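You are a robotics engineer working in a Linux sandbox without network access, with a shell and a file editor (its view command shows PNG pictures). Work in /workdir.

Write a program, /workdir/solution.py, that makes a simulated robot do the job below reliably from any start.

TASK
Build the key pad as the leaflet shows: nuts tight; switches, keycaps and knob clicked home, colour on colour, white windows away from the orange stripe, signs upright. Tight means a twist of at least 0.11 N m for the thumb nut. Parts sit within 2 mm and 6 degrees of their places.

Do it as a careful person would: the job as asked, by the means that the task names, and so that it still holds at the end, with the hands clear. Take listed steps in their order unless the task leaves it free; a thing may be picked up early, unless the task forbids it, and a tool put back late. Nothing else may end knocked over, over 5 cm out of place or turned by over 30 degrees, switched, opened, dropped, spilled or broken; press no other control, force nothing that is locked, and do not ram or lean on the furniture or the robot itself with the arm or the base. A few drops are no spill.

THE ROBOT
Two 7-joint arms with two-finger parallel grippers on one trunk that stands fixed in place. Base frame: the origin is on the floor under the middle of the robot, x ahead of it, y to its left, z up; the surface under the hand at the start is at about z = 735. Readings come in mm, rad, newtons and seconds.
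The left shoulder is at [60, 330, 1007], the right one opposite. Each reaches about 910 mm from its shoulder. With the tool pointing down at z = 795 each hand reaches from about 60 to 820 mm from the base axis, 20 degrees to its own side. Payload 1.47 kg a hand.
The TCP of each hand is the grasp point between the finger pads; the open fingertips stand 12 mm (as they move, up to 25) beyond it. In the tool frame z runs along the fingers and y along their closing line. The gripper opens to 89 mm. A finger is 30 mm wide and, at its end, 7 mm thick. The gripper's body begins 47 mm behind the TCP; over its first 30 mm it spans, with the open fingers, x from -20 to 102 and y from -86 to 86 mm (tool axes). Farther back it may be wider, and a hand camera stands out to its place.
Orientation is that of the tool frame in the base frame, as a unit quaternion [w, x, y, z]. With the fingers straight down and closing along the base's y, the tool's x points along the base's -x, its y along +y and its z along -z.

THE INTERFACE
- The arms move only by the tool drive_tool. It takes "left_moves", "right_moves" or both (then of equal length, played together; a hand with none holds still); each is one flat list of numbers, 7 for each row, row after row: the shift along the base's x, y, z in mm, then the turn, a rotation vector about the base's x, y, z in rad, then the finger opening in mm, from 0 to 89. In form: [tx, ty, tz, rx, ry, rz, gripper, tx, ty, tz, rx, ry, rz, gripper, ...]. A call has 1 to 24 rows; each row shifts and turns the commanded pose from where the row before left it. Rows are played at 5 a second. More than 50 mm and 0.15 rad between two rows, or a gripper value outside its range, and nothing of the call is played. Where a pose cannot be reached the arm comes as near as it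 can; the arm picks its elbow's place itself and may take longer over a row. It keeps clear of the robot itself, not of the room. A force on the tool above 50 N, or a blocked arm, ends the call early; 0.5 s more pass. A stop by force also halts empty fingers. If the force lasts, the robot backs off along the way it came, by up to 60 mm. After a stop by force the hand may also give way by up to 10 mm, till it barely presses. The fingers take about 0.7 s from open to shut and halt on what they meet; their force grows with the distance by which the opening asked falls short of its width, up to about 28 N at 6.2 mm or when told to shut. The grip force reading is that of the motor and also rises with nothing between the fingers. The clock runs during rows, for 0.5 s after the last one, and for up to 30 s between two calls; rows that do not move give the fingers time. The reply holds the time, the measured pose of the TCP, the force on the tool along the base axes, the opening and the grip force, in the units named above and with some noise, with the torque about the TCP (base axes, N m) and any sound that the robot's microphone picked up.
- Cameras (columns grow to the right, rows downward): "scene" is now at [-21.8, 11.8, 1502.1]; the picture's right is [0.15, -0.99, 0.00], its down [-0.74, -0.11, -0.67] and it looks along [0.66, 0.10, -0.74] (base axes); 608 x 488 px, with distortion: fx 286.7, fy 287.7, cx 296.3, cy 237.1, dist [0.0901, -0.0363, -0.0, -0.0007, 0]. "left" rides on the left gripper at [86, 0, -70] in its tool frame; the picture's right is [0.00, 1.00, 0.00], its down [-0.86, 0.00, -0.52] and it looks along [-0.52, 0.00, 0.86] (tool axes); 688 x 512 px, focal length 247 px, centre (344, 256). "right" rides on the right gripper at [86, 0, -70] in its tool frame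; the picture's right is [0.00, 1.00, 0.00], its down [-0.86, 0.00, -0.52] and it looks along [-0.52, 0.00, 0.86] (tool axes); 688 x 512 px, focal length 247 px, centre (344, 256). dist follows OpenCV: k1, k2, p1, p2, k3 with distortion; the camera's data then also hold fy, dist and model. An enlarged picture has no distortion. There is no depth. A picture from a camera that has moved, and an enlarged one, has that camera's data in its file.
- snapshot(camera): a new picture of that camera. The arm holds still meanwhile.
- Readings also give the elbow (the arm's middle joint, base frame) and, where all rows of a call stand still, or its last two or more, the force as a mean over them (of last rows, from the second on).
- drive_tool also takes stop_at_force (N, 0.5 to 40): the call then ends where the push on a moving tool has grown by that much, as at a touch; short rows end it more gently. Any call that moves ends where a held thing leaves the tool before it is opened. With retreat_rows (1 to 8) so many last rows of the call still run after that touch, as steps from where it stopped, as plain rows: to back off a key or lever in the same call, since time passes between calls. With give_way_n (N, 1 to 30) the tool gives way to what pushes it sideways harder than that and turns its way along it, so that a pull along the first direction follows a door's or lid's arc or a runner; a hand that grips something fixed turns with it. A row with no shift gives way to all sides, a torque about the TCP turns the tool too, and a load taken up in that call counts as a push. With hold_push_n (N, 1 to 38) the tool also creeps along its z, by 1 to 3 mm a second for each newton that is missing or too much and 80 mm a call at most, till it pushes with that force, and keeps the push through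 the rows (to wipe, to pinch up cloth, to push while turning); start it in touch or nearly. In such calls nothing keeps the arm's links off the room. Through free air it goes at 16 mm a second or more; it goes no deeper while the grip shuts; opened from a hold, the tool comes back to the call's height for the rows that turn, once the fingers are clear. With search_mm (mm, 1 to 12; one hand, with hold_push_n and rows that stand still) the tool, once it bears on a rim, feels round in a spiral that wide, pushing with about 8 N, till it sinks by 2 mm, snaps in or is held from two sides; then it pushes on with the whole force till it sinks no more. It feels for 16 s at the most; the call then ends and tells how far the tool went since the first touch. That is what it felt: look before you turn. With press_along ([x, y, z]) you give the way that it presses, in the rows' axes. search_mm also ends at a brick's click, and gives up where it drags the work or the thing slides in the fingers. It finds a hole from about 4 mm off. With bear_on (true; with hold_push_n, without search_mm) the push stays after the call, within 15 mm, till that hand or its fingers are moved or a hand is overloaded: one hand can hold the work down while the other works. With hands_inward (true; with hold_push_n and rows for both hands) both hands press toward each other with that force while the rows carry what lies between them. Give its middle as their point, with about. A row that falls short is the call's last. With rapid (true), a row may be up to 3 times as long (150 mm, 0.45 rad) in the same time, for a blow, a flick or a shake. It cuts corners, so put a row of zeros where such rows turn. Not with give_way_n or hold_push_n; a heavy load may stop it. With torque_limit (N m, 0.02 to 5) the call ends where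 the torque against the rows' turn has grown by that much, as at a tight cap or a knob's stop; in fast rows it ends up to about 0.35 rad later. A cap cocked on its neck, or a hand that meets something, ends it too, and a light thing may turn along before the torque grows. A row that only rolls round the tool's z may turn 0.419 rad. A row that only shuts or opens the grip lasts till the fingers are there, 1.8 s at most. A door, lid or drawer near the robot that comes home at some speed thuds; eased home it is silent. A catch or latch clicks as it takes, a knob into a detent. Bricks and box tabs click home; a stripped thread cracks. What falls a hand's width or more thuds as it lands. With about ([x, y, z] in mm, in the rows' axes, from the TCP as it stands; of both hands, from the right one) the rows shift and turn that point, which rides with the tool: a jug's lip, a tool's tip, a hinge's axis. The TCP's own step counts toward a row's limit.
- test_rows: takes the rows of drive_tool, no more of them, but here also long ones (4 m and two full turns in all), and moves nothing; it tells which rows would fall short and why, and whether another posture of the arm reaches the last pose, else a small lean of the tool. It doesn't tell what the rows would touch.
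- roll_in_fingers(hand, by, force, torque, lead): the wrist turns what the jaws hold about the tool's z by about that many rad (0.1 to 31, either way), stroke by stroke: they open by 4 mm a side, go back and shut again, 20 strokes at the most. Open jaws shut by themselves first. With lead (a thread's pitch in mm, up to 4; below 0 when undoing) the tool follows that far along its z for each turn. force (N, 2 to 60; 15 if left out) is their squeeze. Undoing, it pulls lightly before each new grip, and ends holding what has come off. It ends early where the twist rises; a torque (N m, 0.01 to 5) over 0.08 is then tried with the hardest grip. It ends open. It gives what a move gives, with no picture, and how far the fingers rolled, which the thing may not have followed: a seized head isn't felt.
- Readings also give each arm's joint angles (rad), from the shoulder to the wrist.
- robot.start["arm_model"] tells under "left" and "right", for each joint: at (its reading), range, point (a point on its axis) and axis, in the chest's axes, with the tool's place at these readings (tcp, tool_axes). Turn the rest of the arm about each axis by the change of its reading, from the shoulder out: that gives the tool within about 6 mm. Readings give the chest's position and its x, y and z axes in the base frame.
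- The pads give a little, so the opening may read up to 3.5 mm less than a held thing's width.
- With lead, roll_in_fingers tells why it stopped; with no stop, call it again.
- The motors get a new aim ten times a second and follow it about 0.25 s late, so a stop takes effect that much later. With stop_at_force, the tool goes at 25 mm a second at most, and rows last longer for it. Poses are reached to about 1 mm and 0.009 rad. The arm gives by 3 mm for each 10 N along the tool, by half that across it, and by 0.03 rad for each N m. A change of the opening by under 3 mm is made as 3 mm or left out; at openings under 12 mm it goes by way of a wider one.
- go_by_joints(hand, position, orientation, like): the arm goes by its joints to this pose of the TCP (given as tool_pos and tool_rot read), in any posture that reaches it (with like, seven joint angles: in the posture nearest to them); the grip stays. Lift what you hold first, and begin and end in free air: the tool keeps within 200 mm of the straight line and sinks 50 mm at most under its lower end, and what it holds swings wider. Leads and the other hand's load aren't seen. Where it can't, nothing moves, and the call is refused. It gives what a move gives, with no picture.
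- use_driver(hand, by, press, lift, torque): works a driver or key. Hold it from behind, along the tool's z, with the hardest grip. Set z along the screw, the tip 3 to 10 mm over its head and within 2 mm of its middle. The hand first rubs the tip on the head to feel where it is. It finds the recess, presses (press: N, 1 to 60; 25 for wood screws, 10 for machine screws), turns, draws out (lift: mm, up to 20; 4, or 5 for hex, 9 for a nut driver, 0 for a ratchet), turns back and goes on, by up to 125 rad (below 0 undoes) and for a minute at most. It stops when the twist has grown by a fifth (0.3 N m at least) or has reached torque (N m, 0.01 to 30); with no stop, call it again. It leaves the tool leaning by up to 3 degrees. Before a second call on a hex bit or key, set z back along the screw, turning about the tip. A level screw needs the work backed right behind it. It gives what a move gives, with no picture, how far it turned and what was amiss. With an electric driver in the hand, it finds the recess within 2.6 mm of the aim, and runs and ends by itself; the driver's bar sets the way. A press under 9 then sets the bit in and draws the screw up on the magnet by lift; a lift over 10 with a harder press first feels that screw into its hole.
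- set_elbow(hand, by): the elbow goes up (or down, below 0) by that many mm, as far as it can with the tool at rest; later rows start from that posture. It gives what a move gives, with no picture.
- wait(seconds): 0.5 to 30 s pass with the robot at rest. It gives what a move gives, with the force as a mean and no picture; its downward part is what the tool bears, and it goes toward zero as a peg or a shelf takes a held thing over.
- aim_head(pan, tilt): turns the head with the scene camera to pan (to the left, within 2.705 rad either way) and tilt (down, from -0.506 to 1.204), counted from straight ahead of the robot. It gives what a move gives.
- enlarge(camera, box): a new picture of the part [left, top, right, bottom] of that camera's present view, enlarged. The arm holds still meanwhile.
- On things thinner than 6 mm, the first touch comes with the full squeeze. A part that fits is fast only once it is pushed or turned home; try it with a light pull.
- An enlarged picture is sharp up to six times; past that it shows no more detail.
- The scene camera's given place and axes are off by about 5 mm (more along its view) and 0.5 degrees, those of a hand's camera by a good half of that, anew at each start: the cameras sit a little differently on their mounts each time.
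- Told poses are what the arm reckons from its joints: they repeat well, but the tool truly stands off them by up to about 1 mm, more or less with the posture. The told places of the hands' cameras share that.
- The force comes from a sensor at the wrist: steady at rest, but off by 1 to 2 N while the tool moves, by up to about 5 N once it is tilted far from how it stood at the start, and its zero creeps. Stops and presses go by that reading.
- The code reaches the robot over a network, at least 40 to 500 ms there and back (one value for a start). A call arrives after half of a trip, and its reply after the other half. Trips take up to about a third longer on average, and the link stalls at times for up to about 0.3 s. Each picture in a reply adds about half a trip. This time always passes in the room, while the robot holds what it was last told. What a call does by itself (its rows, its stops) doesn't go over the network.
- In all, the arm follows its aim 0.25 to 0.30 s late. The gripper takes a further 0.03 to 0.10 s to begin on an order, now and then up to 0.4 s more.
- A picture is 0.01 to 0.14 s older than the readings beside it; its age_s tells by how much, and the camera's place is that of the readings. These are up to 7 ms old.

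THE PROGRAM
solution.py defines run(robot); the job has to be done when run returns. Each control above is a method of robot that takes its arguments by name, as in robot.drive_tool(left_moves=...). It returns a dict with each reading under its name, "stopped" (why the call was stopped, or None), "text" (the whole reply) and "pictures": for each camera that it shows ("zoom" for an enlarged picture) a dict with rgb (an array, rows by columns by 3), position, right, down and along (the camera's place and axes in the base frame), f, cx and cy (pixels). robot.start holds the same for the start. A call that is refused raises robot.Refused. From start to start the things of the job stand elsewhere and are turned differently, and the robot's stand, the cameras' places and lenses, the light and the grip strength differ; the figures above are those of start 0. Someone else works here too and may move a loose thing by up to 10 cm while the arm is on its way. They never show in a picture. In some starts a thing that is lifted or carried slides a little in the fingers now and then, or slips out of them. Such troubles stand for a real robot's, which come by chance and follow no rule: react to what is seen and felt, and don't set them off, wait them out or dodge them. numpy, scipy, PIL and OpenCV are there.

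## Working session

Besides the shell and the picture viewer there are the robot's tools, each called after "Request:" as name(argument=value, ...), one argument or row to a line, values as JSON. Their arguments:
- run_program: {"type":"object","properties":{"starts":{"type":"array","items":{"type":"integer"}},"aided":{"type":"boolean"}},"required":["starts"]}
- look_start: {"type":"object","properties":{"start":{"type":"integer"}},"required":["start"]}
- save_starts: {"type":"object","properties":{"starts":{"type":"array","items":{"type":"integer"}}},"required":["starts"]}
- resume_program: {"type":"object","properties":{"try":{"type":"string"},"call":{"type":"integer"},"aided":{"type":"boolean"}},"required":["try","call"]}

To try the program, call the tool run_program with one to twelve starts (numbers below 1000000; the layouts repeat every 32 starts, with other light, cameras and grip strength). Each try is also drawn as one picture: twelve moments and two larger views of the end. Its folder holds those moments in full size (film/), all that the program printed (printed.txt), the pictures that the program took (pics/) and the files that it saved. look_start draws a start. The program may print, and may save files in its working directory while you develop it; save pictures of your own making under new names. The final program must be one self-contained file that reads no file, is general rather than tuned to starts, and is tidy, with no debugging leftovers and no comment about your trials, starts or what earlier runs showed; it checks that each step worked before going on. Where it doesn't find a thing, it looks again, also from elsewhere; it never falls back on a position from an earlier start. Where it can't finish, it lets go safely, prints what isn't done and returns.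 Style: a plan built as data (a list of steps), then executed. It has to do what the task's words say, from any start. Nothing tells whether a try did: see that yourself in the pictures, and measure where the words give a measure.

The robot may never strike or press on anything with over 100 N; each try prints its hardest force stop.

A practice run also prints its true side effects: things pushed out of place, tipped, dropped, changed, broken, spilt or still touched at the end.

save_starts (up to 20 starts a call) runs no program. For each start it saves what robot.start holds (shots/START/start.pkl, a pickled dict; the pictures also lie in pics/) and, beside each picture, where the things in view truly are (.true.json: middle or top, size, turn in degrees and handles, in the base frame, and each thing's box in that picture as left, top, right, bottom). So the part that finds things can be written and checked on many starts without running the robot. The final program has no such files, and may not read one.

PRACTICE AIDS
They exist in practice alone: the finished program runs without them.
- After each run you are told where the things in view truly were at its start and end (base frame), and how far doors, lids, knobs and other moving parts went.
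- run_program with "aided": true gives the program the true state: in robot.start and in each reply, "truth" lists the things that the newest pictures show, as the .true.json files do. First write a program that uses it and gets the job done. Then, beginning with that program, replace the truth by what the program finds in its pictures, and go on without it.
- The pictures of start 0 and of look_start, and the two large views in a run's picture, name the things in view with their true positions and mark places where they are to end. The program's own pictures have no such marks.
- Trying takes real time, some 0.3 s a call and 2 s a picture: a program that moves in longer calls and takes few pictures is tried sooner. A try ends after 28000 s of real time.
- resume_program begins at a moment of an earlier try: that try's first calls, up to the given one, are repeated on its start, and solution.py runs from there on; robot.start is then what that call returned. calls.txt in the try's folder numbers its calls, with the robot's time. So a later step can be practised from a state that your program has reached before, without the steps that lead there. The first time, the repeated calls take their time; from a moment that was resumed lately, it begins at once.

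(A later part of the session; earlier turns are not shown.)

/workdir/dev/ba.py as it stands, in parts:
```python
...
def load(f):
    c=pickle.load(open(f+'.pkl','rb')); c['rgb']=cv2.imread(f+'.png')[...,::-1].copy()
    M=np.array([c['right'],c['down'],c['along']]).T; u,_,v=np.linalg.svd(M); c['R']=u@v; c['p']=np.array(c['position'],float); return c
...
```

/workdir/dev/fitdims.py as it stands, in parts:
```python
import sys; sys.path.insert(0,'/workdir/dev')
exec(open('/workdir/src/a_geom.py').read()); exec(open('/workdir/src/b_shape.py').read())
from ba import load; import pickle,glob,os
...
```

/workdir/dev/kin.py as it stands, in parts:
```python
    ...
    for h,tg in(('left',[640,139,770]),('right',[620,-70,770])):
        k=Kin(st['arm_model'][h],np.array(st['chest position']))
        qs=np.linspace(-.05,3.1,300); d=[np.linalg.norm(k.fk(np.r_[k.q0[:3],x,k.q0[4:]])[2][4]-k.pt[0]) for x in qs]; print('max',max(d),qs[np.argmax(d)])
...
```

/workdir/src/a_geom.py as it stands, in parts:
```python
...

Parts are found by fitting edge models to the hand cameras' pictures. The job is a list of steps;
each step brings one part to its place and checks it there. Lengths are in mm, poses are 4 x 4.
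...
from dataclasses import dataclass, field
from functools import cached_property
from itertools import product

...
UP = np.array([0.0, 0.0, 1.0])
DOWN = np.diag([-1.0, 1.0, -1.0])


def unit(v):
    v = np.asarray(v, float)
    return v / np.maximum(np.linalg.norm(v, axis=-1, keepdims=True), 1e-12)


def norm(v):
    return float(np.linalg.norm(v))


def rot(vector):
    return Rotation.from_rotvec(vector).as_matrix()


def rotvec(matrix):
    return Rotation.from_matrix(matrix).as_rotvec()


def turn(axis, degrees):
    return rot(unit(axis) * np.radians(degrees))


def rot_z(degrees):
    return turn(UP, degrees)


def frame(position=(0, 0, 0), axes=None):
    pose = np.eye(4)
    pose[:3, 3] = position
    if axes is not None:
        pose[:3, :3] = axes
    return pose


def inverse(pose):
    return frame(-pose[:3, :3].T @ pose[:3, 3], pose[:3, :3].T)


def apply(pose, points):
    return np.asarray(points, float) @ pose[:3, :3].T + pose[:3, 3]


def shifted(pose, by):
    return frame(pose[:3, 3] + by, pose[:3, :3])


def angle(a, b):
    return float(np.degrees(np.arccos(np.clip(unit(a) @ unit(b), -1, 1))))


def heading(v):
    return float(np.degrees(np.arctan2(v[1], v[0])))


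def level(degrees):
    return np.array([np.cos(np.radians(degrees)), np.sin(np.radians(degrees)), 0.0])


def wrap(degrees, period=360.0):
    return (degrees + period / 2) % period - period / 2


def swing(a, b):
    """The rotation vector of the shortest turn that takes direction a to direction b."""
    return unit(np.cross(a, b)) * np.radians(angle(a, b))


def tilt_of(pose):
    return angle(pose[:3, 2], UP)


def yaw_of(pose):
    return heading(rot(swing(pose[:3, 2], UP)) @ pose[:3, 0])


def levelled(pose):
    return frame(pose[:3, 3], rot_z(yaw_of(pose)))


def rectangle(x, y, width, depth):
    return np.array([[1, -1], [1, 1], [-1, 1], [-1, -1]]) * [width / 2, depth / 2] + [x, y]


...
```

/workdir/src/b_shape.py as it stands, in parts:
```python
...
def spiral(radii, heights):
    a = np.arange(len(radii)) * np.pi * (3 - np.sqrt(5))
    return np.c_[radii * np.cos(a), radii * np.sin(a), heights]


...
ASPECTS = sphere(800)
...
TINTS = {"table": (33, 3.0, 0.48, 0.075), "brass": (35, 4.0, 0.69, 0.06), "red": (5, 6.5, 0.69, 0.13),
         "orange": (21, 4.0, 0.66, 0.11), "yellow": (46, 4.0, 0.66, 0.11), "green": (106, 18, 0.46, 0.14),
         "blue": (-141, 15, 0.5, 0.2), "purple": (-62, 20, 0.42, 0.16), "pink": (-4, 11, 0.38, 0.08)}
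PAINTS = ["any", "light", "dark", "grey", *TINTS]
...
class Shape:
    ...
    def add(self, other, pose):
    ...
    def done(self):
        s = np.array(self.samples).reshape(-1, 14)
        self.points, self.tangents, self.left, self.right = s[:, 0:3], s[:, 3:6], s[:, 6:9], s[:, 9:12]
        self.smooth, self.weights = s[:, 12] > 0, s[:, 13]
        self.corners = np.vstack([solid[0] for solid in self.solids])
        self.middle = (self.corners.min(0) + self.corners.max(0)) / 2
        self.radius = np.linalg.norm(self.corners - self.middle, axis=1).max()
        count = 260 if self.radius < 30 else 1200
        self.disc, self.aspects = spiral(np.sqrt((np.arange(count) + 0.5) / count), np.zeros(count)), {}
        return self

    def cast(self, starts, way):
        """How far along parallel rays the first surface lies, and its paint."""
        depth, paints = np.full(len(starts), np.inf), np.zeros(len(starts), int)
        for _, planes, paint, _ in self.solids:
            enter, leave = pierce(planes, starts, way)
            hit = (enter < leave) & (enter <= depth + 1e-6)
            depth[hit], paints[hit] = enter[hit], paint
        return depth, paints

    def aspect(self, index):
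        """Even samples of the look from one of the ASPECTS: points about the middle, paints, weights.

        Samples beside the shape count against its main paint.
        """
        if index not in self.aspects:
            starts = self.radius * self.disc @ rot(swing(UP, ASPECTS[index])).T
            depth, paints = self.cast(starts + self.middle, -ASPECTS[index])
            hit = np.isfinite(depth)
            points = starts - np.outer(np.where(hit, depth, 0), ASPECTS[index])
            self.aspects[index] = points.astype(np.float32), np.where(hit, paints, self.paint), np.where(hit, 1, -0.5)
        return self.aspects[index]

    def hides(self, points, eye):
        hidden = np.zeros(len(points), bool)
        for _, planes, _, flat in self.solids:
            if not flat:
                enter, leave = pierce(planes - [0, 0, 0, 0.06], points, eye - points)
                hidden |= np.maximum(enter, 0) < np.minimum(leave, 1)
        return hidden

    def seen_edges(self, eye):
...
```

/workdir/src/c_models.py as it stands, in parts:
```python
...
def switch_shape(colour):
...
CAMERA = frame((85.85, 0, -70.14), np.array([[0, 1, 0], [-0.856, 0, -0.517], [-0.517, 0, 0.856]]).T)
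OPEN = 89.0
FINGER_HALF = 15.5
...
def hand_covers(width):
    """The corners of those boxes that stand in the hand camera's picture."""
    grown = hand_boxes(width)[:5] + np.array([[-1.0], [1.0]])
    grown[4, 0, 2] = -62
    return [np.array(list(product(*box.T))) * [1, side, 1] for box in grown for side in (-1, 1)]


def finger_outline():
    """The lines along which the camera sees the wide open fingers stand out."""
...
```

```bash
cd /workdir
python3 - <<'E'
import re
s=open('/workdir/src/a_geom.py').read()
s=s.replace("from functools import cached_property\n","from functools import cache, cached_property\n")
s=s.replace('''def frame(position=(0, 0, 0), axes=None):
    pose = np.eye(4)
    pose[:3, 3] = position
    if axes is not None:
        pose[:3, :3] = axes
    return pose
''','''def frame(position=(0, 0, 0), axes=np.eye(3)):
    """A pose, or a stack of poses."""
    position = np.asarray(position, float)
    pose = np.tile(np.eye(4), (*np.broadcast_shapes(position.shape[:-1], axes.shape[:-2]), 1, 1))
    pose[..., :3, 3], pose[..., :3, :3] = position, axes
    return pose
''')
s=s.replace('''def inverse(pose):
    return frame(-pose[:3, :3].T @ pose[:3, 3], pose[:3, :3].T)


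def apply(pose, points):
    return np.asarray(points, float) @ pose[:3, :3].T + pose[:3, 3]


def shifted(pose, by):
    return frame(pose[:3, 3] + by, pose[:3, :3])


def angle(a, b):
    return float(np.degrees(np.arccos(np.clip(unit(a) @ unit(b), -1, 1))))


def heading(v):
    return float(np.degrees(np.arctan2(v[1], v[0])))


def level(degrees):
    return np.array([np.cos(np.radians(degrees)), np.sin(np.radians(degrees)), 0.0])
''','''def apply(pose, points):
    """Where the pose, or each of a stack, takes one point or several."""
    points = np.asarray(points, float)
    if points.ndim == 1:
        return pose[..., :3, :3] @ points + pose[..., :3, 3]
    return points @ np.swapaxes(pose[..., :3, :3], -1, -2) + pose[..., None, :3, 3]


def shifted(pose, by):
    return frame(pose[..., :3, 3] + by, pose[..., :3, :3])


def angle(a, b):
    return np.degrees(np.arccos(np.clip(dot(unit(a), unit(b)), -1, 1)))


def heading(v):
    return np.degrees(np.arctan2(v[..., 1], v[..., 0]))


def level(degrees):
    return rot_z(degrees)[..., 0]
''')
s=s.replace('''def norm(v):
    return float(np.linalg.norm(v))
''','''def norm(v):
    return np.linalg.norm(v, axis=-1)


def dot(a, b):
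    return np.sum(a * b, axis=-1)
''')
s=s.replace("    return rot(unit(axis) * np.radians(degrees))","    return rot(unit(axis) * np.radians(degrees)[..., None])")
s=s.replace("    return unit(np.cross(a, b)) * np.radians(angle(a, b))","    return unit(np.cross(a, b)) * np.radians(angle(a, b))[..., None]")
s=s.replace("    return angle(pose[:3, 2], UP)","    return angle(pose[..., :3, 2], UP)")
s=s.replace('''def levelled(pose):
    return frame(pose[:3, 3], rot_z(yaw_of(pose)))
''','''def levelled(pose):
    return frame(pose[:3, 3], rot_z(yaw_of(pose)))


def turn_between(a, b):
    return np.degrees(norm(rotvec(a[..., :3, :3] @ b[:3, :3].T)))
''')
s=s.replace("DOWN = np.diag([-1.0, 1.0, -1.0])\n","DOWN = np.diag([-1.0, 1.0, -1.0])\ninverse = np.linalg.inv\n")
open('/workdir/src/a_geom.py','w').write(s)

s=open('/workdir/src/b_shape.py').read()
a=s.index("        count = 260 if"); b=s.index("    def cast(")
s=s[:a]+'''        self.fine = self.radius < 30
        self.aspects = {}
        return self

'''+s[b:]
a=s.index("    def aspect("); b=s.index("    def hides(")
s=s[:a]+'''    def look(self, sight, count):
        """Even samples of the look from a direction, as rows: a point from the middle, its paint, 1 for a hit.

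        Samples beside the shape carry its main paint.
        """
        disc = spiral(np.sqrt((np.arange(count) + 0.5) / count), np.zeros(count))
        starts = 1.1 * self.radius * disc @ rot(swing(UP, sight)).T
        depth, paints = self.cast(starts + self.middle, -sight)
        hit = np.isfinite(depth)
        return np.c_[starts - np.outer(np.where(hit, depth, 0), sight), np.where(hit, paints, self.paint), hit]

    def aspect(self, index):
        """The look from one of the ASPECTS, and some of the edge points in it with their tangents."""
        if index not in self.aspects:
            seen = self.seen_edges(self.middle + 3000 * ASPECTS[index])
            share = np.cumsum(self.weights[seen])
            seen = seen[np.searchsorted(share, (np.arange(100) + 0.5) / 100 * share[-1])]
            self.aspects[index] = (self.look(ASPECTS[index], 260 if self.fine else 900).astype(np.float32),
                                   np.c_[self.points[seen] - self.middle, self.tangents[seen]].astype(np.float32))
        return self.aspects[index]

'''+s[b:]
open('/workdir/src/b_shape.py','w').write(s)
E
cat > src/d_view.py <<'E'
# ---------------------------------------------------------------- pictures

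def chroma(rgb):
    """Hue (degrees), saturation and brightness."""
    red, green, blue = np.moveaxis(rgb, -1, 0)
    bright = rgb.max(-1)
    a, b = (red - (green + blue) / 2) / (bright + 12), 0.866 * (green - blue) / (bright + 12)
    return np.degrees(np.arctan2(b, a)), np.hypot(a, b), bright


def colour_balance(views):
    """The gains that give the wooden table in these views its usual colour."""
    rgb = np.vstack([view.rgb[view.clear > 0][::7] for view in views]).astype(np.float32)
    hue, saturation, bright = chroma(rgb)
    wood = np.median(rgb[(np.abs(hue - 33) < 12) & (np.abs(saturation - 0.52) < 0.17) & (bright > 60)], axis=0)
    return (np.array([1.4, 1.0, 0.52]) * wood[1] / wood).astype(np.float32)


class View:
    """A picture with the camera's true place, and with a mask of where nothing stands in the way."""

    def __init__(self, rgb, pose, f, centre, balance=1.0, covers=()):
        self.rgb, self.pose, self.eye, self.balance = rgb, pose, pose[:3, 3], balance
        self.f, self.centre, self.size = f, np.asarray(centre, float), np.array(rgb.shape[1::-1])
        self.clear = np.zeros(rgb.shape[:2], np.uint8)
        self.clear[2:-2, 2:-2] = 1
        for corners in covers:
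            self.cover(corners)

    def cover(self, corners):
        outline = np.clip(self.project(corners), -2e4, 2e4).astype(np.int32)
        cv2.fillConvexPoly(self.clear, cv2.convexHull(outline), 0)

    def recast(self, axes, corner, pitch, size, covers=()):
        """The picture on a grid in a plane: the first two axes, from a corner point, at a pitch in mm."""
        local = (corner - self.eye) @ axes
        f, centre = local[2] / pitch, -local[:2] / pitch
        lenses = [np.array([[k, 0, c[0]], [0, k, c[1]], [0, 0, 1]]) for k, c in ((self.f, self.centre), (f, centre))]
        warp, size = lenses[1] @ axes.T @ self.pose[:3, :3] @ inverse(lenses[0]), tuple(int(n) for n in size)
        shrink = pitch * self.scale(corner + axes[:, :2] @ size * pitch / 2)
        rgb = cv2.GaussianBlur(self.rgb, (0, 0), 0.4 * min(shrink, 20)) if shrink > 1.3 else self.rgb
        view = View(cv2.warpPerspective(rgb, warp, size, borderMode=cv2.BORDER_REPLICATE),
                    frame(self.eye, axes), f, centre, self.balance, covers)
        view.clear &= cv2.warpPerspective(self.clear, warp, size, flags=cv2.INTER_NEAREST)
        return view

    def around(self, point, radius, pitch, covers=()):
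        axes = rot(swing(self.pose[:3, 2], point - self.eye)) @ self.pose[:3, :3]
        return self.recast(axes, point - axes @ [radius, radius, 0], pitch, [2 * radius / pitch] * 2, covers)

    @cached_property
    def tone(self):
        return cv2.GaussianBlur(np.sqrt(self.rgb.astype(np.float32) + 4) * 16, (0, 0), 0.9)

    @cached_property
    def paints(self):
        """How strongly each pixel speaks for each of the PAINTS rather than for the background, from -1 to 1."""
        hue, saturation, bright = chroma(cv2.GaussianBlur(self.rgb.astype(np.float32), (0, 0), 0.5) * self.balance)
        blur = 1 + np.square(25 / (bright + 1))
        fits = [np.exp(-0.5 * (np.square(wrap(hue - h) / dh) + np.square((saturation - s) / ds)) / blur)
                for h, dh, s, ds in TINTS.values()]
        off_grey = np.square(saturation) + 0.03 - 0.34 * saturation * np.cos(np.radians(hue - 42))
        fits = np.array([np.exp(-0.5 * off_grey / 0.11 ** 2 / blur)] + fits, np.float32)
        share = fits / (fits.sum(0) + 0.03)
        light = np.clip((bright - 55) / 40, 0, 1)
        layers = np.array([0 * light + 0.15, share[0] * light, np.maximum(share[0], bright < 35) * (1 - light), *share])
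        usual = np.maximum((layers * self.clear).sum((1, 2), keepdims=True) / (self.clear.sum() + 1), 0.15)
        usual[PAINTS.index("table") + 1:] = 0.15
        return (np.log(0.85 * layers / usual + 0.15) / 1.9 * self.clear).astype(np.float32)

    @cached_property
    def edges(self):
        """The edge at each pixel as a complex number: its clearness, turned by twice its direction."""
        slope = cv2.Sobel(self.tone, -1, 0, 1) - 1j * cv2.Sobel(self.tone, -1, 1, 0)
        field = (slope ** 2).sum(2) / ((np.abs(slope) ** 2).sum(2) + 30 ** 2) * cv2.erode(self.clear, np.ones((3, 3)))
        return cv2.GaussianBlur(field.real, (0, 0), 0.8) + 1j * cv2.GaussianBlur(field.imag, (0, 0), 0.8)

    def project(self, points):
        local = (points - self.eye) @ self.pose[:3, :3]
        return local[..., :2] / np.maximum(local[..., 2:], 1.0) * self.f + self.centre

    def scale(self, point):
        """Pixels to the mm at a point."""
        return self.f / max((point - self.eye) @ self.pose[:3, 2], 1.0)

    def cells(self, points):
        cell = np.clip(np.rint(self.project(points)), 0, self.size - 1).astype(int)
        return cell[..., 1], cell[..., 0]

    def sees(self, points):
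        return self.clear[self.cells(points)] > 0

    def trace(self, shape, pose, reach, slip, screens):
        """The picture's edges within reach (mm) of the shape's: points, pixels, normals, strengths."""
        index = shape.seen_edges(apply(inverse(pose), self.eye))
        index = index[self.sees(apply(pose, shape.points[index]))]
        for screen in screens:
            index = index[~screen.hides(apply(pose, shape.points[index]), self.eye)]
        points = apply(pose, shape.points[index])
        if len(index) < 4:
            return index[:0], np.zeros((0, 2)), np.zeros((0, 2)), np.zeros(0)
        scale, pixels = self.scale(points.mean(0)), self.project(points)
        along = unit(self.project(points + 0.01 * shape.tangents[index] @ pose[:3, :3].T) - pixels)
        normals, pixels = along[:, ::-1] * [1, -1], pixels + slip * scale
        span = max(2, round(reach * scale))
        steps = np.arange(-span - 2, span + 3)
        grid = (pixels[:, None, None] + normals[:, None, None] * steps[:, None, None]
                + along[:, None, None] * np.array([[-1.5], [0], [1.5]])).reshape(len(index), -1, 2).astype(np.float32)
        tones = cv2.remap(self.tone, grid, None, cv2.INTER_LINEAR, borderMode=cv2.BORDER_REPLICATE)
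        tones = tones.reshape(len(index), len(steps), 3, 3)
        rise = norm((tones[:, 2:] - tones[:, :-2]).mean(2))
        before, here, after = rise[:, :-2], rise[:, 1:-1], rise[:, 2:]
        peaks = (here >= before) & (here > after) & (here > 4)
        best = np.where(peaks, np.sqrt(here) * np.exp(-(steps[2:-2] / span) ** 2), 0).argmax(1)
        pick = np.arange(len(index)), best
        bend = np.minimum(before[pick] - 2 * here[pick] + after[pick], -1e-6)
        offset = steps[best + 2] + np.clip(0.5 * (before[pick] - after[pick]) / bend, -1, 1)
        return index, pixels + normals * offset[:, None], normals, np.minimum(here[pick] / 15, 1) * peaks[pick]


# ---------------------------------------------------------------- fitting

FREE = (10, 10, 10, 30, 30, 30)
FLAT = (10, 10, 1.0, 0.3, 0.3, 30)


def nudged(pose, step, pivot):
    """The pose shifted by step[:3] and turned by step[3:] about one of its own points."""
    axes = rot(step[..., 3:]) @ pose[..., :3, :3]
    return frame(apply(pose, pivot) + step[..., :3] - axes @ pivot, axes)


def refine(shape, pose, views, reaches, leeway=FREE, axes=np.eye(3), slip=0.4, screens=()):
    """Fits a pose to the edges in the views. Gives the pose and the share of its edges that were found.

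    leeway tells how far it may stray along (mm) and about (degrees) the given axes. Each view may
    slip a little on its own, as the arm's readings do. screens are things that may hide it.
    """
    count = len(views)
    spreads = np.r_[leeway[:3], np.radians(leeway[3:]), [slip if count > 1 else 1e-3] * 2 * count]
    prior = np.diag(1 / spreads)
    prior[:6, :6] = prior[:6, :6] @ np.kron(np.eye(2), axes.T)
    state, start, found, total = np.zeros(len(prior)), pose, 0.0, 0.0
    for reach in reaches:
        traces = [view.trace(shape, pose, reach, state[6 + 2 * k:8 + 2 * k], screens) for k, view in enumerate(views)]
        for _ in range(3):
            lhs = prior.T @ prior
            rhs, found, total = -lhs @ state, 0.0, 0.0
            for k, (view, (index, pixels, normals, strengths)) in enumerate(zip(views, traces)):
                if len(index) == 0:
                    continue
                points = apply(pose, shape.points[index])
                scale, now = view.scale(points.mean(0)), view.project(points)
                miss = dot(pixels - now, normals) / scale - normals @ state[6 + 2 * k:8 + 2 * k]
                pull = np.c_[normals, -dot(normals, now - view.centre) / view.f] @ view.pose[:3, :3].T
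                pull *= (view.f / scale / ((points - view.eye) @ view.pose[:3, 2]))[:, None]
                rows = np.zeros((len(index), len(state)))
                rows[:, :3], rows[:, 3:6] = pull, np.cross(points - apply(pose, shape.middle), pull)
                rows[:, 6 + 2 * k:8 + 2 * k] = normals
                noise = np.hypot(0.15, 0.6 / scale)
                trust = shape.weights[index] * strengths
                weights = trust / (1 + (miss / max(reach / 3, noise)) ** 2) ** 2 / (2 * noise) ** 2
                lhs, rhs = lhs + rows.T @ (rows * weights[:, None]), rhs + rows.T @ (weights * miss)
                found += trust @ np.exp(-0.5 * (miss / (1.5 * noise)) ** 2)
                total += shape.weights[index].sum()
            state += np.linalg.solve(lhs, rhs)
            pose = nudged(start, state[:6], shape.middle)
    return pose, found / max(total, 12.0)


E
cat > src/g_arm.py <<'E'
# ---------------------------------------------------------------- the arms

class Setback(Exception):
    """A step did not go as planned and has to be taken up again."""


def attitude(yaw, lean=(0, 0, 0)):
    """The axes of a tool that points down at a yaw and is then leaned by a rotation vector."""
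    return rot(lean) @ rot_z(yaw) @ DOWN


def lean_of(tool):
    return swing(-UP, tool[..., :3, 2])


class Arm:
    def __init__(self, robot, name):
        self.robot, self.name, self.side = robot, name, 1 if name == "left" else -1
        self.shoulder = np.add(robot.start["chest position"], [60, 330 * self.side, 0])
        self.rest = frame((330, 400 * self.side, 980), attitude(150 * self.side))
        self.mount, self.balance = CAMERA, None
        self.read(robot.start)
        self.opening = min(OPEN, self.width)

    def read(self, reply):
        w, x, y, z = reply[f"{self.name}_tool_rot"]
        self.pose = frame(reply[f"{self.name}_tool_pos"], Rotation.from_quat([x, y, z, w]).as_matrix())
        self.width = reply[f"{self.name}_gripper_width"]
        self.joints = np.array(reply[f"{self.name}_joint angles"])
        return reply

    def roll(self, tool):
        """How far, in degrees, the wrist is rolled from the middle of its range in this pose."""
        upright = rot(-lean_of(tool)) @ tool[..., :3, :3]
        return wrap(heading(upright[..., 0]) - heading(tool[..., :3, 3] - self.shoulder))

    def strain(self, tool):
        """Above 1 where a pose lies at the end of the arm's reach or of the wrist's roll."""
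        way = tool[..., :3, 3] - 247 * tool[..., :3, 2] - self.shoulder
        stretch = np.hypot(dot(way, tool[..., :3, 2]), norm(np.cross(way, tool[..., :3, 2])) - 76)
        return np.maximum((stretch - 500) / 140, (np.abs(self.roll(tool)) - 100) / 55)

    def track(self, goals, shift=45.0, sweep=8.0):
        """The poses on the way through the goals, with the wrist rolling the way round that it can."""
        poses, roll = [self.pose], self.roll(self.pose)
        roll += 360 * np.round((self.side * np.degrees(self.joints[6]) - roll) / 360)
        for goal in goals:
            ends = np.array([poses[-1], goal])
            rolls = np.array([roll, self.roll(goal)])
            if turn_between(*ends) < 20:
                rolls[1] = roll + wrap(rolls[1] - roll)
            yaws, leans = heading(ends[:, :3, 3] - self.shoulder) + rolls + 180, lean_of(ends)
            count = max(norm(goal[:3, 3] - ends[0, :3, 3]) / shift,
                        (np.ptp(yaws) + np.degrees(norm(leans[1] - leans[0]))) / sweep, 1)
            mix = np.linspace([1, 0], [0, 1], int(np.ceil(count)) + 1)[1:]
            poses += list(frame(mix @ ends[:, :3, 3], attitude(mix @ yaws, mix @ leans)))
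            roll = rolls[1]
        return np.array(poses)

    def rows(self, poses, opening):
        turns = rotvec(poses[1:, :3, :3] @ np.swapaxes(poses[:-1, :3, :3], 1, 2))
        return np.c_[np.diff(poses[:, :3, 3], axis=0), turns, np.full(len(turns), opening)]

    def reaches(self, goals):
        """Whether the robot says that it can go through these poses."""
        rows = self.rows(self.track(goals, 2000, 50), self.opening)
        try:
            return "every row is in reach" in self.robot.test_rows(**{f"{self.name}_moves": rows.ravel().tolist()})
        except self.robot.Refused:
            return False

    def play(self, rows, **options):
        for k in range(0, len(rows), 24):
            moves = {f"{self.name}_moves": np.ravel(rows[k:k + 24]).tolist()}
            reply = self.read(self.robot.drive_tool(**moves, **options))
            if reply["stopped"]:
                break
        return reply

    def move(self, *goals, opening=None, shift=45.0, sweep=8.0, **options):
        """Goes through the poses, and comes to rest at the last."""
        self.opening = self.opening if opening is None else float(np.clip(opening, 0, OPEN))
        poses = self.track(goals, shift, sweep)
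        return self.play(self.rows(np.concatenate([poses, poses[-1:]]), self.opening), **options)

    def go(self, *goals, **options):
        """The same, where nothing is meant to stop the hand."""
        reply = self.move(*goals, **options)
        if reply["stopped"]:
            raise Setback(f"the {self.name} hand was stopped: {reply['stopped']}")
        if norm(self.pose[:3, 3] - goals[-1][:3, 3]) > 6 or turn_between(self.pose, goals[-1]) > 4:
            raise Setback(f"the {self.name} hand fell short")

    def grip(self, opening):
        self.opening = float(np.clip(opening, 0, OPEN))
        return self.play([[0.0] * 6 + [self.opening]])

    def enlarge(self, corner, zoom):
        size = np.array([688, 512]) / zoom
        corner = np.clip(corner, 0, [688, 512] - size)
        return self.robot.enlarge(camera=self.name, box=np.r_[corner, corner + size].tolist())["pictures"]["zoom"]

    def view(self, picture):
        told = frame(picture["position"], np.array([picture[axis] for axis in ("right", "down", "along")], float).T)
        tool = frame(told[:3, 3], rot(rotvec(told[:3, :3]))) @ inverse(CAMERA)
        return View(picture["rgb"], tool @ self.mount, picture["f"], (picture["cx"] - 0.5, picture["cy"] - 0.5),
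                    self.balance, [apply(tool, corners) for corners in hand_covers(self.width)])

    def look(self, point, span):
        """A view of about span mm around a point."""
        x, y, z = apply(inverse(self.pose @ CAMERA), point)
        zoom = float(np.clip(512 * z / (LENS * span), 1.05, 6))
        return self.view(self.enlarge(np.array([x, y]) / z * LENS + np.array([344, 256]) * (1 - 1 / zoom), zoom))

    def overlook(self):
        """All that the camera sees past the hand, as one picture of four enlarged ones."""
        tiles = [[self.enlarge((left, top), 32 / 14) for left in (43, 344)] for top in (0, 224)]
        return dict(tiles[0][0], rgb=np.vstack([np.hstack([tile["rgb"] for tile in row]) for row in tiles]))

    def calibrate(self, pictures):
        """Finds from the open fingers how the camera sits on its mount, and from the table its colour cast."""
        views = [View(p["rgb"], CAMERA, p["f"], (p["cx"] - 0.5, p["cy"] - 0.5)) for p in pictures]
        fingers, support = refine(finger_outline(), frame(), views, (4, 2.5, 1.5, 1, 0.6, 0.5),
                                  (3, 3, 3, 0.15, 0.15, 0.15), slip=1e-3)
        if support > 0.5:
            self.mount = inverse(fingers) @ CAMERA
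        self.balance = colour_balance([self.view(picture) for picture in pictures])
        return support


E
sed -i 's/^OPEN = 89.0/LENS = 247.4\nOPEN = 89.0/' src/c_models.py
cat > dev/ex10.py <<'E'
import pickle, json
STATIONS = {"left": [(570, 500), (640, 290), (570, 70)], "right": [(640, -30), (570, -260)]}
def station(arm,x,y):
    axes = attitude(180, (0, -np.radians(25), 0))
    return frame(np.array([x, y, 1120]) - axes @ CAMERA[:3, 3], axes)
def run(robot):
    T={}; real=robot.enlarge
    def enl(**k):
        o=real(**k)
        for t in o.get('truth',[]): T[t['name']+str(t['centre'])]=t
        return o
    robot.enlarge=enl
    arms=[Arm(robot,n) for n in('left','right')]; out={}
    arms[1].go(arms[1].rest)
    for arm in arms:
        pics=[]
        for s in STATIONS[arm.name]:
            arm.go(station(arm,*s),opening=OPEN); pics.append(arm.overlook())
        print(arm.name,arm.calibrate(pics),(inverse(CAMERA)@arm.mount)[:3,3],arm.joints,arm.roll(arm.pose))
        out[arm.name]=dict(pics=[dict(p,rgb=cv2.imencode('.png',p['rgb'])[1]) for p in pics],width=arm.width)
        if arm.name=='left':
            for lean in(0,10):
              for x in range(760,860,5):
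                g=frame((x,380,775),attitude(90,(0,-np.radians(lean),0)))
                if not arm.reaches([shifted(g,[-100,0,100]),g]): print('limit',lean,x,500+140*arm.strain(g)); break
        arm.go(arm.rest)
    pickle.dump(out,open('survey.pkl','wb')); json.dump(list(T.values()),open('truth.json','w')); print(len(T))
E
cat src/[a-d]_*.py src/g_arm.py dev/ex10.py > solution.py; python3 -c "
exec(open('solution.py').read())
import pickle
class R: start=pickle.load(open('shots/0/start.pkl','rb'))
np.set_printoptions(precision=2,suppress=True)
for n in('left','right'):
    a=Arm(R,n); print(a.roll(a.pose),np.degrees(a.joints[6])*a.side); t=a.track([station(a,570,100*a.side),a.rest]); print(len(t),a.roll(t)[::4],abs(a.rows(t,89)).max(0), a.strain(t).max()); print(station(a,570,100))
print(switch_shape('red').aspect(3)[0].shape)
"
```

```text
-148.19729535405054 -143.18215300319272
35 [-148.2  -121.61  -94.89  -68.07  -41.15  -14.16   12.91   13.01  -21.62] [23.98 37.5   5.02  0.05  0.05  0.12 89.  ] 0.876314460982737
[[   0.91   -0.      0.42  521.84]
 [  -0.     -1.      0.    100.  ]
 [   0.42   -0.     -0.91 1020.15]
 [   0.      0.      0.      1.  ]]
148.60460231077735 140.08818090948628
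35 [148.6  121.94  95.15  68.26  41.27  14.22 -12.9  -13.04  21.58] [23.98 37.5   5.02  0.05  0.05  0.12 89.  ] 0.8837200420141337
[[   0.91   -0.      0.42  521.84]
 [  -0.     -1.      0.    100.  ]
 [   0.42   -0.     -0.91 1020.15]
 [   0.      0.      0.      1.  ]]
(260, 5)
```

Request:
run_program(
  starts=[0,2,3,6,8,10,12,15],
  aided=true,
)

```text
start 0: the program ran to its end; ended at 36 s after 51 calls; force stops 0; side effects: none; picture: runs/015_start0/film.png
truly, at the start (base frame, mm): key pad base middle [640.0, 139.0, 752.0], turned -95.0 degrees; circuit board middle [744.0, 372.0, 762.0], turned -97.0 degrees; switch plate middle [716.0, -103.0, 753.0], turned -95.0 degrees; thumb nut middle [762.0, 8.0, 741.0], turned -156.0 degrees; thumb nut middle [554.0, 2.0, 745.0], turned 5.0 degrees; red key switch middle [797.0, 413.0, 748.0], turned -55.0 degrees; red keycap middle [615.0, -59.0, 745.0], turned -22.0 degrees; orange key switch middle [686.0, 448.0, 746.0], turned 70.0 degrees; orange keycap middle [555.0, -135.0, 745.0], turned -95.0 degrees; yellow key switch middle [787.0, 320.0, 749.0], turned 115.0 degrees; yellow keycap middle [563.0, -44.0, 745.0], turned -95.0 degrees; green key switch middle [705.0, 503.0, 743.0], turned 145.0 degrees; green keycap middle [614.0, -102.0, 745.0], turned 87.0 degrees; blue key switch middle [681.0, 372.0, 748.0], turned 89.0 degrees; blue keycap middle [611.0, -25.0, 745.0], turned -95.0 degrees; purple key switch middle [639.0, 324.0, 754.0], turned -97.0 degrees
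truly, at the end (base frame, mm): key pad base middle [640.0, 139.0, 752.0], turned -95.0 degrees; circuit board middle [744.0, 372.0, 762.0], turned -97.0 degrees; switch plate middle [716.0, -103.0, 753.0], turned -95.0 degrees; thumb nut middle [762.0, 8.0, 741.0], turned -156.0 degrees; thumb nut middle [554.0, 2.0, 745.0], turned 5.0 degrees; red keycap middle [615.0, -59.0, 745.0], turned -22.0 degrees; orange key switch middle [686.0, 448.0, 746.0], turned 70.0 degrees; orange keycap middle [555.0, -135.0, 745.0], turned -95.0 degrees; yellow key switch middle [787.0, 320.0, 749.0], turned 115.0 degrees; yellow keycap middle [563.0, -44.0, 745.0], turned -95.0 degrees; green key switch middle [705.0, 503.0, 743.0], turned 145.0 degrees; green keycap middle [614.0, -102.0, 745.0], turned 87.0 degrees; blue key switch middle [681.0, 372.0, 748.0], turned 89.0 degrees; blue keycap middle [611.0, -25.0, 745.0], turned -95.0 degrees; purple key switch middle [639.0, 324.0, 754.0], turned -97.0 degrees; purple keycap middle [575.0, -88.0, 745.0], turned 32.0 degrees
left 0.9841044300947951 [-1.0833555  -0.41077433  3.66617447] [ 0.295 -0.079  0.286  2.105 -0.312  0.768  0.773] 29.388362146329968
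limit 0 790 655.9861709973349
limit 10 830 654.0848848178529
right 0.9922313340695211 [-0.70848105 -0.58757168  4.422272  ] [ 0.108 -0.328  0.059  2.375 -0.086  0.668  0.227] -8.617103773924185
16

start 2: the program ran to its end; ended at 45 s after 51 calls; force stops 0; side effects: none; picture: runs/015_start2/film.png
truly, at the start (base frame, mm): key pad base middle [723.0, 153.0, 752.0], turned -94.0 degrees; circuit board middle [824.0, 382.0, 762.0], turned -94.0 degrees; switch plate middle [803.0, -89.0, 753.0], turned -94.0 degrees; thumb nut middle [740.0, -2.0, 745.0], turned -177.0 degrees; thumb nut middle [686.0, -34.0, 745.0], turned 150.0 degrees; red key switch middle [762.0, 446.0, 746.0], turned -85.0 degrees; red keycap middle [601.0, -85.0, 741.0], turned -88.0 degrees; orange key switch middle [575.0, 410.0, 743.0], turned 176.0 degrees; orange keycap middle [642.0, -123.0, 745.0], turned -94.0 degrees; yellow key switch middle [582.0, 498.0, 742.0], turned -11.0 degrees; yellow keycap middle [648.0, -32.0, 745.0], turned -94.0 degrees; green key switch middle [681.0, 484.0, 748.0], turned -171.0 degrees; green keycap middle [690.0, -104.0, 745.0], turned -94.0 degrees; blue key switch middle [654.0, 360.0, 747.0], turned -115.0 degrees; blue keycap middle [648.0, 7.0, 745.0], turned 37.0 degrees; purple key switch middle [904.0, 408.0, 743.0], turned 124.0 degrees
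truly, at the end (base frame, mm): key pad base middle [723.0, 153.0, 752.0], turned -94.0 degrees; circuit board middle [824.0, 382.0, 762.0], turned -94.0 degrees; switch plate middle [803.0, -89.0, 753.0], turned -94.0 degrees; thumb nut middle [740.0, -2.0, 745.0], turned -177.0 degrees; thumb nut middle [686.0, -34.0, 745.0], turned 150.0 degrees; red keycap middle [601.0, -85.0, 741.0], turned -88.0 degrees; orange key switch middle [575.0, 410.0, 743.0], turned 176.0 degrees; orange keycap middle [642.0, -123.0, 745.0], turned -94.0 degrees; yellow key switch middle [582.0, 498.0, 742.0], turned -11.0 degrees; yellow keycap middle [648.0, -32.0, 745.0], turned -94.0 degrees; green key switch middle [681.0, 484.0, 748.0], turned -171.0 degrees; green keycap middle [690.0, -104.0, 745.0], turned -94.0 degrees; blue keycap middle [648.0, 7.0, 745.0], turned 37.0 degrees; purple keycap middle [647.0, -158.0, 745.0], turned -7.0 degrees; pink key switch middle [658.0, 433.0, 748.0], turned -123.0 degrees; pink keycap middle [591.0, -151.0, 741.0], turned 172.0 degrees
left 0.9953670483996065 [0.75513699 0.12864406 0.48138072] [ 0.344 -0.08   0.237  2.11  -0.318  0.764  0.773] 29.274527759957834
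limit 0 790 655.8818724206711
limit 10 830 653.9779743695675
right 0.9927341623969648 [ 0.65285417 -1.03724675  2.67720616] [ 0.166 -0.33   0.007  2.377 -0.117  0.668  0.253] -8.642097308473154
16

start 3: the program ran to its end; ended at 47 s after 51 calls; force stops 0; side effects: none; picture: runs/015_start3/film.png
truly, at the start (base frame, mm): key pad base middle [615.0, 252.0, 752.0], turned -88.0 degrees; circuit board middle [693.0, 490.0, 762.0], turned -88.0 degrees; switch plate middle [718.0, 19.0, 753.0], turned -88.0 degrees; thumb nut middle [649.0, 83.0, 745.0], turned -88.0 degrees; thumb nut middle [563.0, 93.0, 745.0], turned -8.0 degrees; red key switch middle [527.0, 463.0, 747.0], turned -170.0 degrees; red keycap middle [606.0, 39.0, 745.0], turned -88.0 degrees; orange key switch middle [582.0, 575.0, 747.0], turned 28.0 degrees; orange keycap middle [508.0, 14.0, 741.0], turned 17.0 degrees; yellow key switch middle [528.0, 401.0, 747.0], turned 16.0 degrees; yellow keycap middle [559.0, 61.0, 745.0], turned -88.0 degrees; green key switch middle [739.0, 543.0, 746.0], turned -127.0 degrees; green keycap middle [545.0, -25.0, 745.0], turned 94.0 degrees; blue key switch middle [491.0, 569.0, 742.0], turned 12.0 degrees; blue keycap middle [600.0, 98.0, 745.0], turned -57.0 degrees; purple key switch middle [597.0, 426.0, 754.0], turned -88.0 degrees
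truly, at the end (base frame, mm): key pad base middle [615.0, 252.0, 752.0], turned -88.0 degrees; circuit board middle [693.0, 490.0, 762.0], turned -88.0 degrees; switch plate middle [718.0, 19.0, 753.0], turned -88.0 degrees; thumb nut middle [649.0, 83.0, 745.0], turned -88.0 degrees; thumb nut middle [563.0, 93.0, 745.0], turned -8.0 degrees; red key switch middle [527.0, 463.0, 747.0], turned -170.0 degrees; red keycap middle [606.0, 39.0, 745.0], turned -88.0 degrees; orange key switch middle [582.0, 575.0, 747.0], turned 28.0 degrees; orange keycap middle [508.0, 14.0, 741.0], turned 17.0 degrees; yellow key switch middle [528.0, 401.0, 747.0], turned 16.0 degrees; yellow keycap middle [559.0, 61.0, 745.0], turned -88.0 degrees; green keycap middle [545.0, -25.0, 745.0], turned 94.0 degrees; blue key switch middle [491.0, 569.0, 742.0], turned 12.0 degrees; blue keycap middle [600.0, 98.0, 745.0], turned -57.0 degrees; purple key switch middle [597.0, 426.0, 754.0], turned -88.0 degrees; purple keycap middle [560.0, 15.0, 745.0], turned -88.0 degrees
left 0.9453603959954416 [-0.98352124  2.58168965  0.87873577] [ 0.539 -0.077  0.049  2.105 -0.339  0.775  0.792] 29.50934644628441
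limit 0 790 655.8727683008497
limit 10 830 653.9714438899518
right 0.9947711211384827 [-0.61403013 -4.92221761  2.31353871] [ 0.087 -0.326  0.079  2.374 -0.066  0.665  0.209] -8.502879439267986
16

start 6: the program ran to its end; ended at 40 s after 51 calls; force stops 0; side effects: none; picture: runs/015_start6/film.png
truly, at the start (base frame, mm): key pad base middle [694.0, 148.0, 752.0], turned -96.0 degrees; circuit board middle [653.0, 503.0, 755.0], turned -6.0 degrees; switch plate middle [759.0, -95.0, 753.0], turned -95.0 degrees; thumb nut middle [698.0, -25.0, 745.0], turned -95.0 degrees; thumb nut middle [681.0, -114.0, 745.0], turned -64.0 degrees; red key switch middle [891.0, 384.0, 742.0], turned 142.0 degrees; red keycap middle [649.0, -64.0, 745.0], turned -95.0 degrees; orange key switch middle [748.0, 513.0, 742.0], turned 18.0 degrees; orange keycap middle [581.0, -166.0, 745.0], turned -7.0 degrees; yellow key switch middle [629.0, 404.0, 756.0], turned -41.0 degrees; yellow keycap middle [609.0, -2.0, 745.0], turned -134.0 degrees; green key switch middle [834.0, 447.0, 748.0], turned 109.0 degrees; green keycap middle [646.0, -110.0, 745.0], turned -95.0 degrees; blue key switch middle [636.0, 297.0, 747.0], turned -31.0 degrees; blue keycap middle [653.0, -18.0, 745.0], turned -95.0 degrees; purple key switch middle [780.0, 440.0, 748.0], turned 141.0 degrees
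truly, at the end (base frame, mm): key pad base middle [694.0, 148.0, 752.0], turned -96.0 degrees; circuit board middle [653.0, 503.0, 755.0], turned -6.0 degrees; switch plate middle [759.0, -95.0, 753.0], turned -95.0 degrees; thumb nut middle [698.0, -25.0, 745.0], turned -95.0 degrees; thumb nut middle [681.0, -114.0, 745.0], turned -64.0 degrees; red keycap middle [649.0, -64.0, 745.0], turned -95.0 degrees; orange key switch middle [748.0, 513.0, 742.0], turned 18.0 degrees; orange keycap middle [581.0, -166.0, 745.0], turned -7.0 degrees; yellow key switch middle [629.0, 404.0, 756.0], turned -41.0 degrees; yellow keycap middle [609.0, -2.0, 745.0], turned -134.0 degrees; green keycap middle [646.0, -110.0, 745.0], turned -95.0 degrees; blue key switch middle [636.0, 297.0, 747.0], turned -31.0 degrees; blue keycap middle [653.0, -18.0, 745.0], turned -95.0 degrees; purple keycap middle [602.0, -83.0, 745.0], turned -95.0 degrees; pink keycap middle [642.0, -155.0, 745.0], turned -95.0 degrees; volume knob middle [686.0, -178.0, 747.0], turned -14.0 degrees
left 0.9959848266179023 [ 2.5699811   1.50683023 -5.42140416] [ 0.332 -0.084  0.251  2.112 -0.319  0.764  0.78 ] 29.54123774731741
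limit 0 790 655.8773423427738
limit 10 830 653.9708573224508
right 0.9859077750920746 [-0.17426602 -1.27256029  0.85862965] [ 0.255 -0.33  -0.075  2.374 -0.161  0.672  0.278] -8.457052726037688
16

start 8: the program ran to its end; ended at 32 s after 51 calls; force stops 0; side effects: none; picture: runs/015_start8/film.png
truly, at the start (base frame, mm): key pad base middle [631.0, 138.0, 752.0], turned -95.0 degrees; circuit board middle [755.0, 463.0, 758.0], turned 127.0 degrees; switch plate middle [709.0, -105.0, 753.0], turned -95.0 degrees; thumb nut middle [710.0, 11.0, 741.0], turned 171.0 degrees; thumb nut middle [643.0, -84.0, 745.0], turned -95.0 degrees; red key switch middle [577.0, 290.0, 749.0], turned -38.0 degrees; red keycap middle [599.0, -72.0, 745.0], turned -95.0 degrees; orange key switch middle [771.0, 353.0, 746.0], turned 161.0 degrees; orange keycap middle [538.0, -152.0, 745.0], turned 161.0 degrees; yellow key switch middle [640.0, 393.0, 754.0], turned -95.0 degrees; yellow keycap middle [537.0, -14.0, 745.0], turned -89.0 degrees; green key switch middle [743.0, 347.0, 748.0], turned -28.0 degrees; green keycap middle [577.0, -151.0, 745.0], turned 124.0 degrees; blue key switch middle [613.0, 505.0, 743.0], turned 41.0 degrees; blue keycap middle [603.0, -27.0, 745.0], turned -95.0 degrees; purple key switch middle [633.0, 313.0, 754.0], turned -95.0 degrees
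truly, at the end (base frame, mm): key pad base middle [631.0, 138.0, 752.0], turned -95.0 degrees; circuit board middle [755.0, 463.0, 758.0], turned 127.0 degrees; switch plate middle [709.0, -105.0, 753.0], turned -95.0 degrees; thumb nut middle [710.0, 11.0, 741.0], turned 171.0 degrees; thumb nut middle [643.0, -84.0, 745.0], turned -95.0 degrees; red key switch middle [577.0, 290.0, 749.0], turned -38.0 degrees; red keycap middle [599.0, -72.0, 745.0], turned -95.0 degrees; orange keycap middle [538.0, -152.0, 745.0], turned 161.0 degrees; yellow key switch middle [640.0, 393.0, 754.0], turned -95.0 degrees; yellow keycap middle [537.0, -14.0, 745.0], turned -89.0 degrees; green keycap middle [577.0, -151.0, 745.0], turned 124.0 degrees; blue key switch middle [613.0, 505.0, 743.0], turned 41.0 degrees; blue keycap middle [603.0, -27.0, 745.0], turned -95.0 degrees; purple key switch middle [633.0, 313.0, 754.0], turned -95.0 degrees; purple keycap middle [547.0, -66.0, 745.0], turned 169.0 degrees; pink key switch middle [552.0, 466.0, 744.0], turned -140.0 degrees
left 0.9952708310734882 [-0.13355232  2.16402738  6.35666007] [ 0.346 -0.079  0.236  2.105 -0.314  0.77   0.771] 29.23445326910999
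limit 0 790 655.8955626546652
limit 10 830 653.9916780249064
right 0.9871504866336405 [-0.46502321 -1.62749743 -0.12918585] [ 0.264 -0.332 -0.084  2.379 -0.169  0.668  0.291] -8.816606484323216
16

start 10: the program ran to its end; ended at 38 s after 51 calls; force stops 0; side effects: none; picture: runs/015_start10/film.png
truly, at the start (base frame, mm): key pad base middle [661.0, 53.0, 752.0], turned -100.0 degrees; circuit board middle [787.0, 270.0, 762.0], turned -100.0 degrees; switch plate middle [714.0, -196.0, 753.0], turned -100.0 degrees; thumb nut middle [576.0, -79.0, 745.0], turned -108.0 degrees; thumb nut middle [647.0, -301.0, 741.0], turned -58.0 degrees; red key switch middle [716.0, 285.0, 748.0], turned -110.0 degrees; red keycap middle [608.0, -153.0, 745.0], turned -100.0 degrees; orange key switch middle [618.0, 272.0, 749.0], turned 56.0 degrees; orange keycap middle [580.0, -233.0, 745.0], turned 111.0 degrees; yellow key switch middle [711.0, 247.0, 746.0], turned -167.0 degrees; yellow keycap middle [567.0, -122.0, 745.0], turned -100.0 degrees; green key switch middle [739.0, 415.0, 742.0], turned -169.0 degrees; green keycap middle [600.0, -198.0, 745.0], turned -100.0 degrees; blue key switch middle [625.0, 310.0, 747.0], turned 154.0 degrees; blue keycap middle [682.0, -5.0, 755.0], turned -150.0 degrees; purple key switch middle [688.0, 377.0, 747.0], turned 157.0 degrees
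truly, at the end (base frame, mm): key pad base middle [661.0, 53.0, 752.0], turned -100.0 degrees; circuit board middle [787.0, 270.0, 762.0], turned -100.0 degrees; switch plate middle [714.0, -196.0, 753.0], turned -100.0 degrees; thumb nut middle [576.0, -79.0, 745.0], turned -108.0 degrees; thumb nut middle [647.0, -301.0, 741.0], turned -58.0 degrees; red key switch middle [716.0, 285.0, 748.0], turned -110.0 degrees; red keycap middle [608.0, -153.0, 745.0], turned -100.0 degrees; orange key switch middle [618.0, 272.0, 749.0], turned 56.0 degrees; orange keycap middle [580.0, -233.0, 745.0], turned 111.0 degrees; yellow key switch middle [711.0, 247.0, 746.0], turned -167.0 degrees; yellow keycap middle [567.0, -122.0, 745.0], turned -100.0 degrees; green key switch middle [739.0, 415.0, 742.0], turned -169.0 degrees; green keycap middle [600.0, -198.0, 745.0], turned -100.0 degrees; blue key switch middle [625.0, 310.0, 747.0], turned 154.0 degrees; blue keycap middle [682.0, -5.0, 755.0], turned -150.0 degrees; purple key switch middle [688.0, 377.0, 747.0], turned 157.0 degrees
left 0.9925933778462258 [ 0.99761684 -0.10071459  0.40431006] [-0.463 -0.155  1.009  2.117 -0.148  0.738  0.66 ] 29.470448154057095
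limit 0 790 656.0745300302126
limit 10 830 654.1706759306902
right 0.9966375504820811 [ 2.46395047  0.91410223 -1.04580696] [ 0.578 -0.353 -0.377  2.37  -0.33   0.693  0.41 ] -8.660929077597586
16

start 12: the program ran to its end; ended at 30 s after 51 calls; force stops 0; side effects: none; picture: runs/015_start12/film.png
truly, at the start (base frame, mm): key pad base middle [633.0, 143.0, 752.0], turned -94.0 degrees; circuit board middle [735.0, 372.0, 762.0], turned -94.0 degrees; switch plate middle [712.0, -98.0, 753.0], turned -94.0 degrees; thumb nut middle [593.0, 3.0, 745.0], turned 45.0 degrees; thumb nut middle [639.0, -49.0, 745.0], turned 42.0 degrees; red key switch middle [636.0, 359.0, 754.0], turned -94.0 degrees; red keycap middle [548.0, -94.0, 745.0], turned -24.0 degrees; orange key switch middle [572.0, 417.0, 747.0], turned -3.0 degrees; orange keycap middle [551.0, -132.0, 745.0], turned -94.0 degrees; yellow key switch middle [592.0, 512.0, 742.0], turned 174.0 degrees; yellow keycap middle [558.0, -41.0, 745.0], turned -94.0 degrees; green keycap middle [593.0, -97.0, 745.0], turned 6.0 degrees; blue key switch middle [679.0, 444.0, 748.0], turned -68.0 degrees; blue keycap middle [622.0, -181.0, 745.0], turned 21.0 degrees; purple key switch middle [746.0, 491.0, 742.0], turned -126.0 degrees; purple keycap middle [543.0, -170.0, 745.0], turned -13.0 degrees
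truly, at the end (base frame, mm): key pad base middle [633.0, 143.0, 752.0], turned -94.0 degrees; circuit board middle [735.0, 372.0, 762.0], turned -94.0 degrees; switch plate middle [712.0, -98.0, 753.0], turned -94.0 degrees; thumb nut middle [593.0, 3.0, 745.0], turned 45.0 degrees; thumb nut middle [639.0, -49.0, 745.0], turned 42.0 degrees; red key switch middle [636.0, 359.0, 754.0], turned -94.0 degrees; red keycap middle [548.0, -94.0, 745.0], turned -24.0 degrees; orange key switch middle [572.0, 417.0, 747.0], turned -3.0 degrees; orange keycap middle [551.0, -132.0, 745.0], turned -94.0 degrees; yellow key switch middle [592.0, 512.0, 742.0], turned 174.0 degrees; yellow keycap middle [558.0, -41.0, 745.0], turned -94.0 degrees; green keycap middle [593.0, -97.0, 745.0], turned 6.0 degrees; blue key switch middle [679.0, 444.0, 748.0], turned -68.0 degrees; blue keycap middle [622.0, -181.0, 745.0], turned 21.0 degrees; purple key switch middle [746.0, 491.0, 742.0], turned -126.0 degrees; purple keycap middle [543.0, -170.0, 745.0], turned -13.0 degrees
left 0.9968122609433291 [2.06041426 0.57488614 3.5053845 ] [ 0.436 -0.077  0.148  2.105 -0.33   0.77   0.785] 29.398970979270615
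limit 0 790 655.9770697929963
limit 10 830 654.0783569030845
right 0.4260529156025382 [ 0.00000000e+00 -1.42108547e-14  0.00000000e+00] [ 0.159 -0.332  0.014  2.381 -0.11   0.66   0.248] -8.731953966405456
17

start 15: the program ran to its end; ended at 31 s after 51 calls; force stops 0; side effects: none; picture: runs/015_start15/film.png
truly, at the start (base frame, mm): key pad base middle [644.0, 138.0, 752.0], turned -81.0 degrees; circuit board middle [710.0, 468.0, 758.0], turned 151.0 degrees; switch plate middle [775.0, -80.0, 753.0], turned -81.0 degrees; thumb nut middle [699.0, -26.0, 745.0], turned -81.0 degrees; thumb nut middle [718.0, -81.0, 745.0], turned 50.0 degrees; red key switch middle [744.0, 348.0, 748.0], turned -92.0 degrees; red keycap middle [660.0, -74.0, 745.0], turned -81.0 degrees; orange key switch middle [704.0, 351.0, 748.0], turned -125.0 degrees; orange keycap middle [625.0, -149.0, 745.0], turned -81.0 degrees; yellow key switch middle [535.0, 300.0, 747.0], turned -166.0 degrees; yellow keycap middle [605.0, -21.0, 745.0], turned 56.0 degrees; green key switch middle [520.0, 408.0, 748.0], turned -140.0 degrees; green keycap middle [687.0, -117.0, 745.0], turned -81.0 degrees; blue key switch middle [572.0, 459.0, 748.0], turned -158.0 degrees; blue keycap middle [654.0, -29.0, 745.0], turned -81.0 degrees; purple key switch middle [538.0, 454.0, 747.0], turned 90.0 degrees
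truly, at the end (base frame, mm): key pad base middle [644.0, 138.0, 752.0], turned -81.0 degrees; circuit board middle [710.0, 468.0, 758.0], turned 151.0 degrees; switch plate middle [775.0, -80.0, 753.0], turned -81.0 degrees; thumb nut middle [718.0, -81.0, 745.0], turned 50.0 degrees; red key switch middle [744.0, 348.0, 748.0], turned -92.0 degrees; red keycap middle [660.0, -74.0, 745.0], turned -81.0 degrees; orange key switch middle [704.0, 351.0, 748.0], turned -125.0 degrees; orange keycap middle [625.0, -149.0, 745.0], turned -81.0 degrees; yellow key switch middle [535.0, 300.0, 747.0], turned -166.0 degrees; yellow keycap middle [605.0, -21.0, 745.0], turned 56.0 degrees; green key switch middle [520.0, 408.0, 748.0], turned -140.0 degrees; green keycap middle [687.0, -117.0, 745.0], turned -81.0 degrees; blue key switch middle [572.0, 459.0, 748.0], turned -158.0 degrees; blue keycap middle [654.0, -29.0, 745.0], turned -81.0 degrees; purple key switch middle [538.0, 454.0, 747.0], turned 90.0 degrees; purple keycap middle [618.0, -104.0, 745.0], turned -81.0 degrees
left 0.9696580413315119 [-2.57002634 -1.28359752  5.09695343] [ 0.654 -0.075 -0.066  2.103 -0.349  0.775  0.796] 29.2426993610992
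limit 0 790 655.7981193114132
limit 10 830 653.8916288245371
right 0.9980213456894904 [ 1.54859646 -1.54932252 -6.17269187] [ 0.316 -0.332 -0.134  2.377 -0.19   0.668  0.298] -8.308701294616213
16
```

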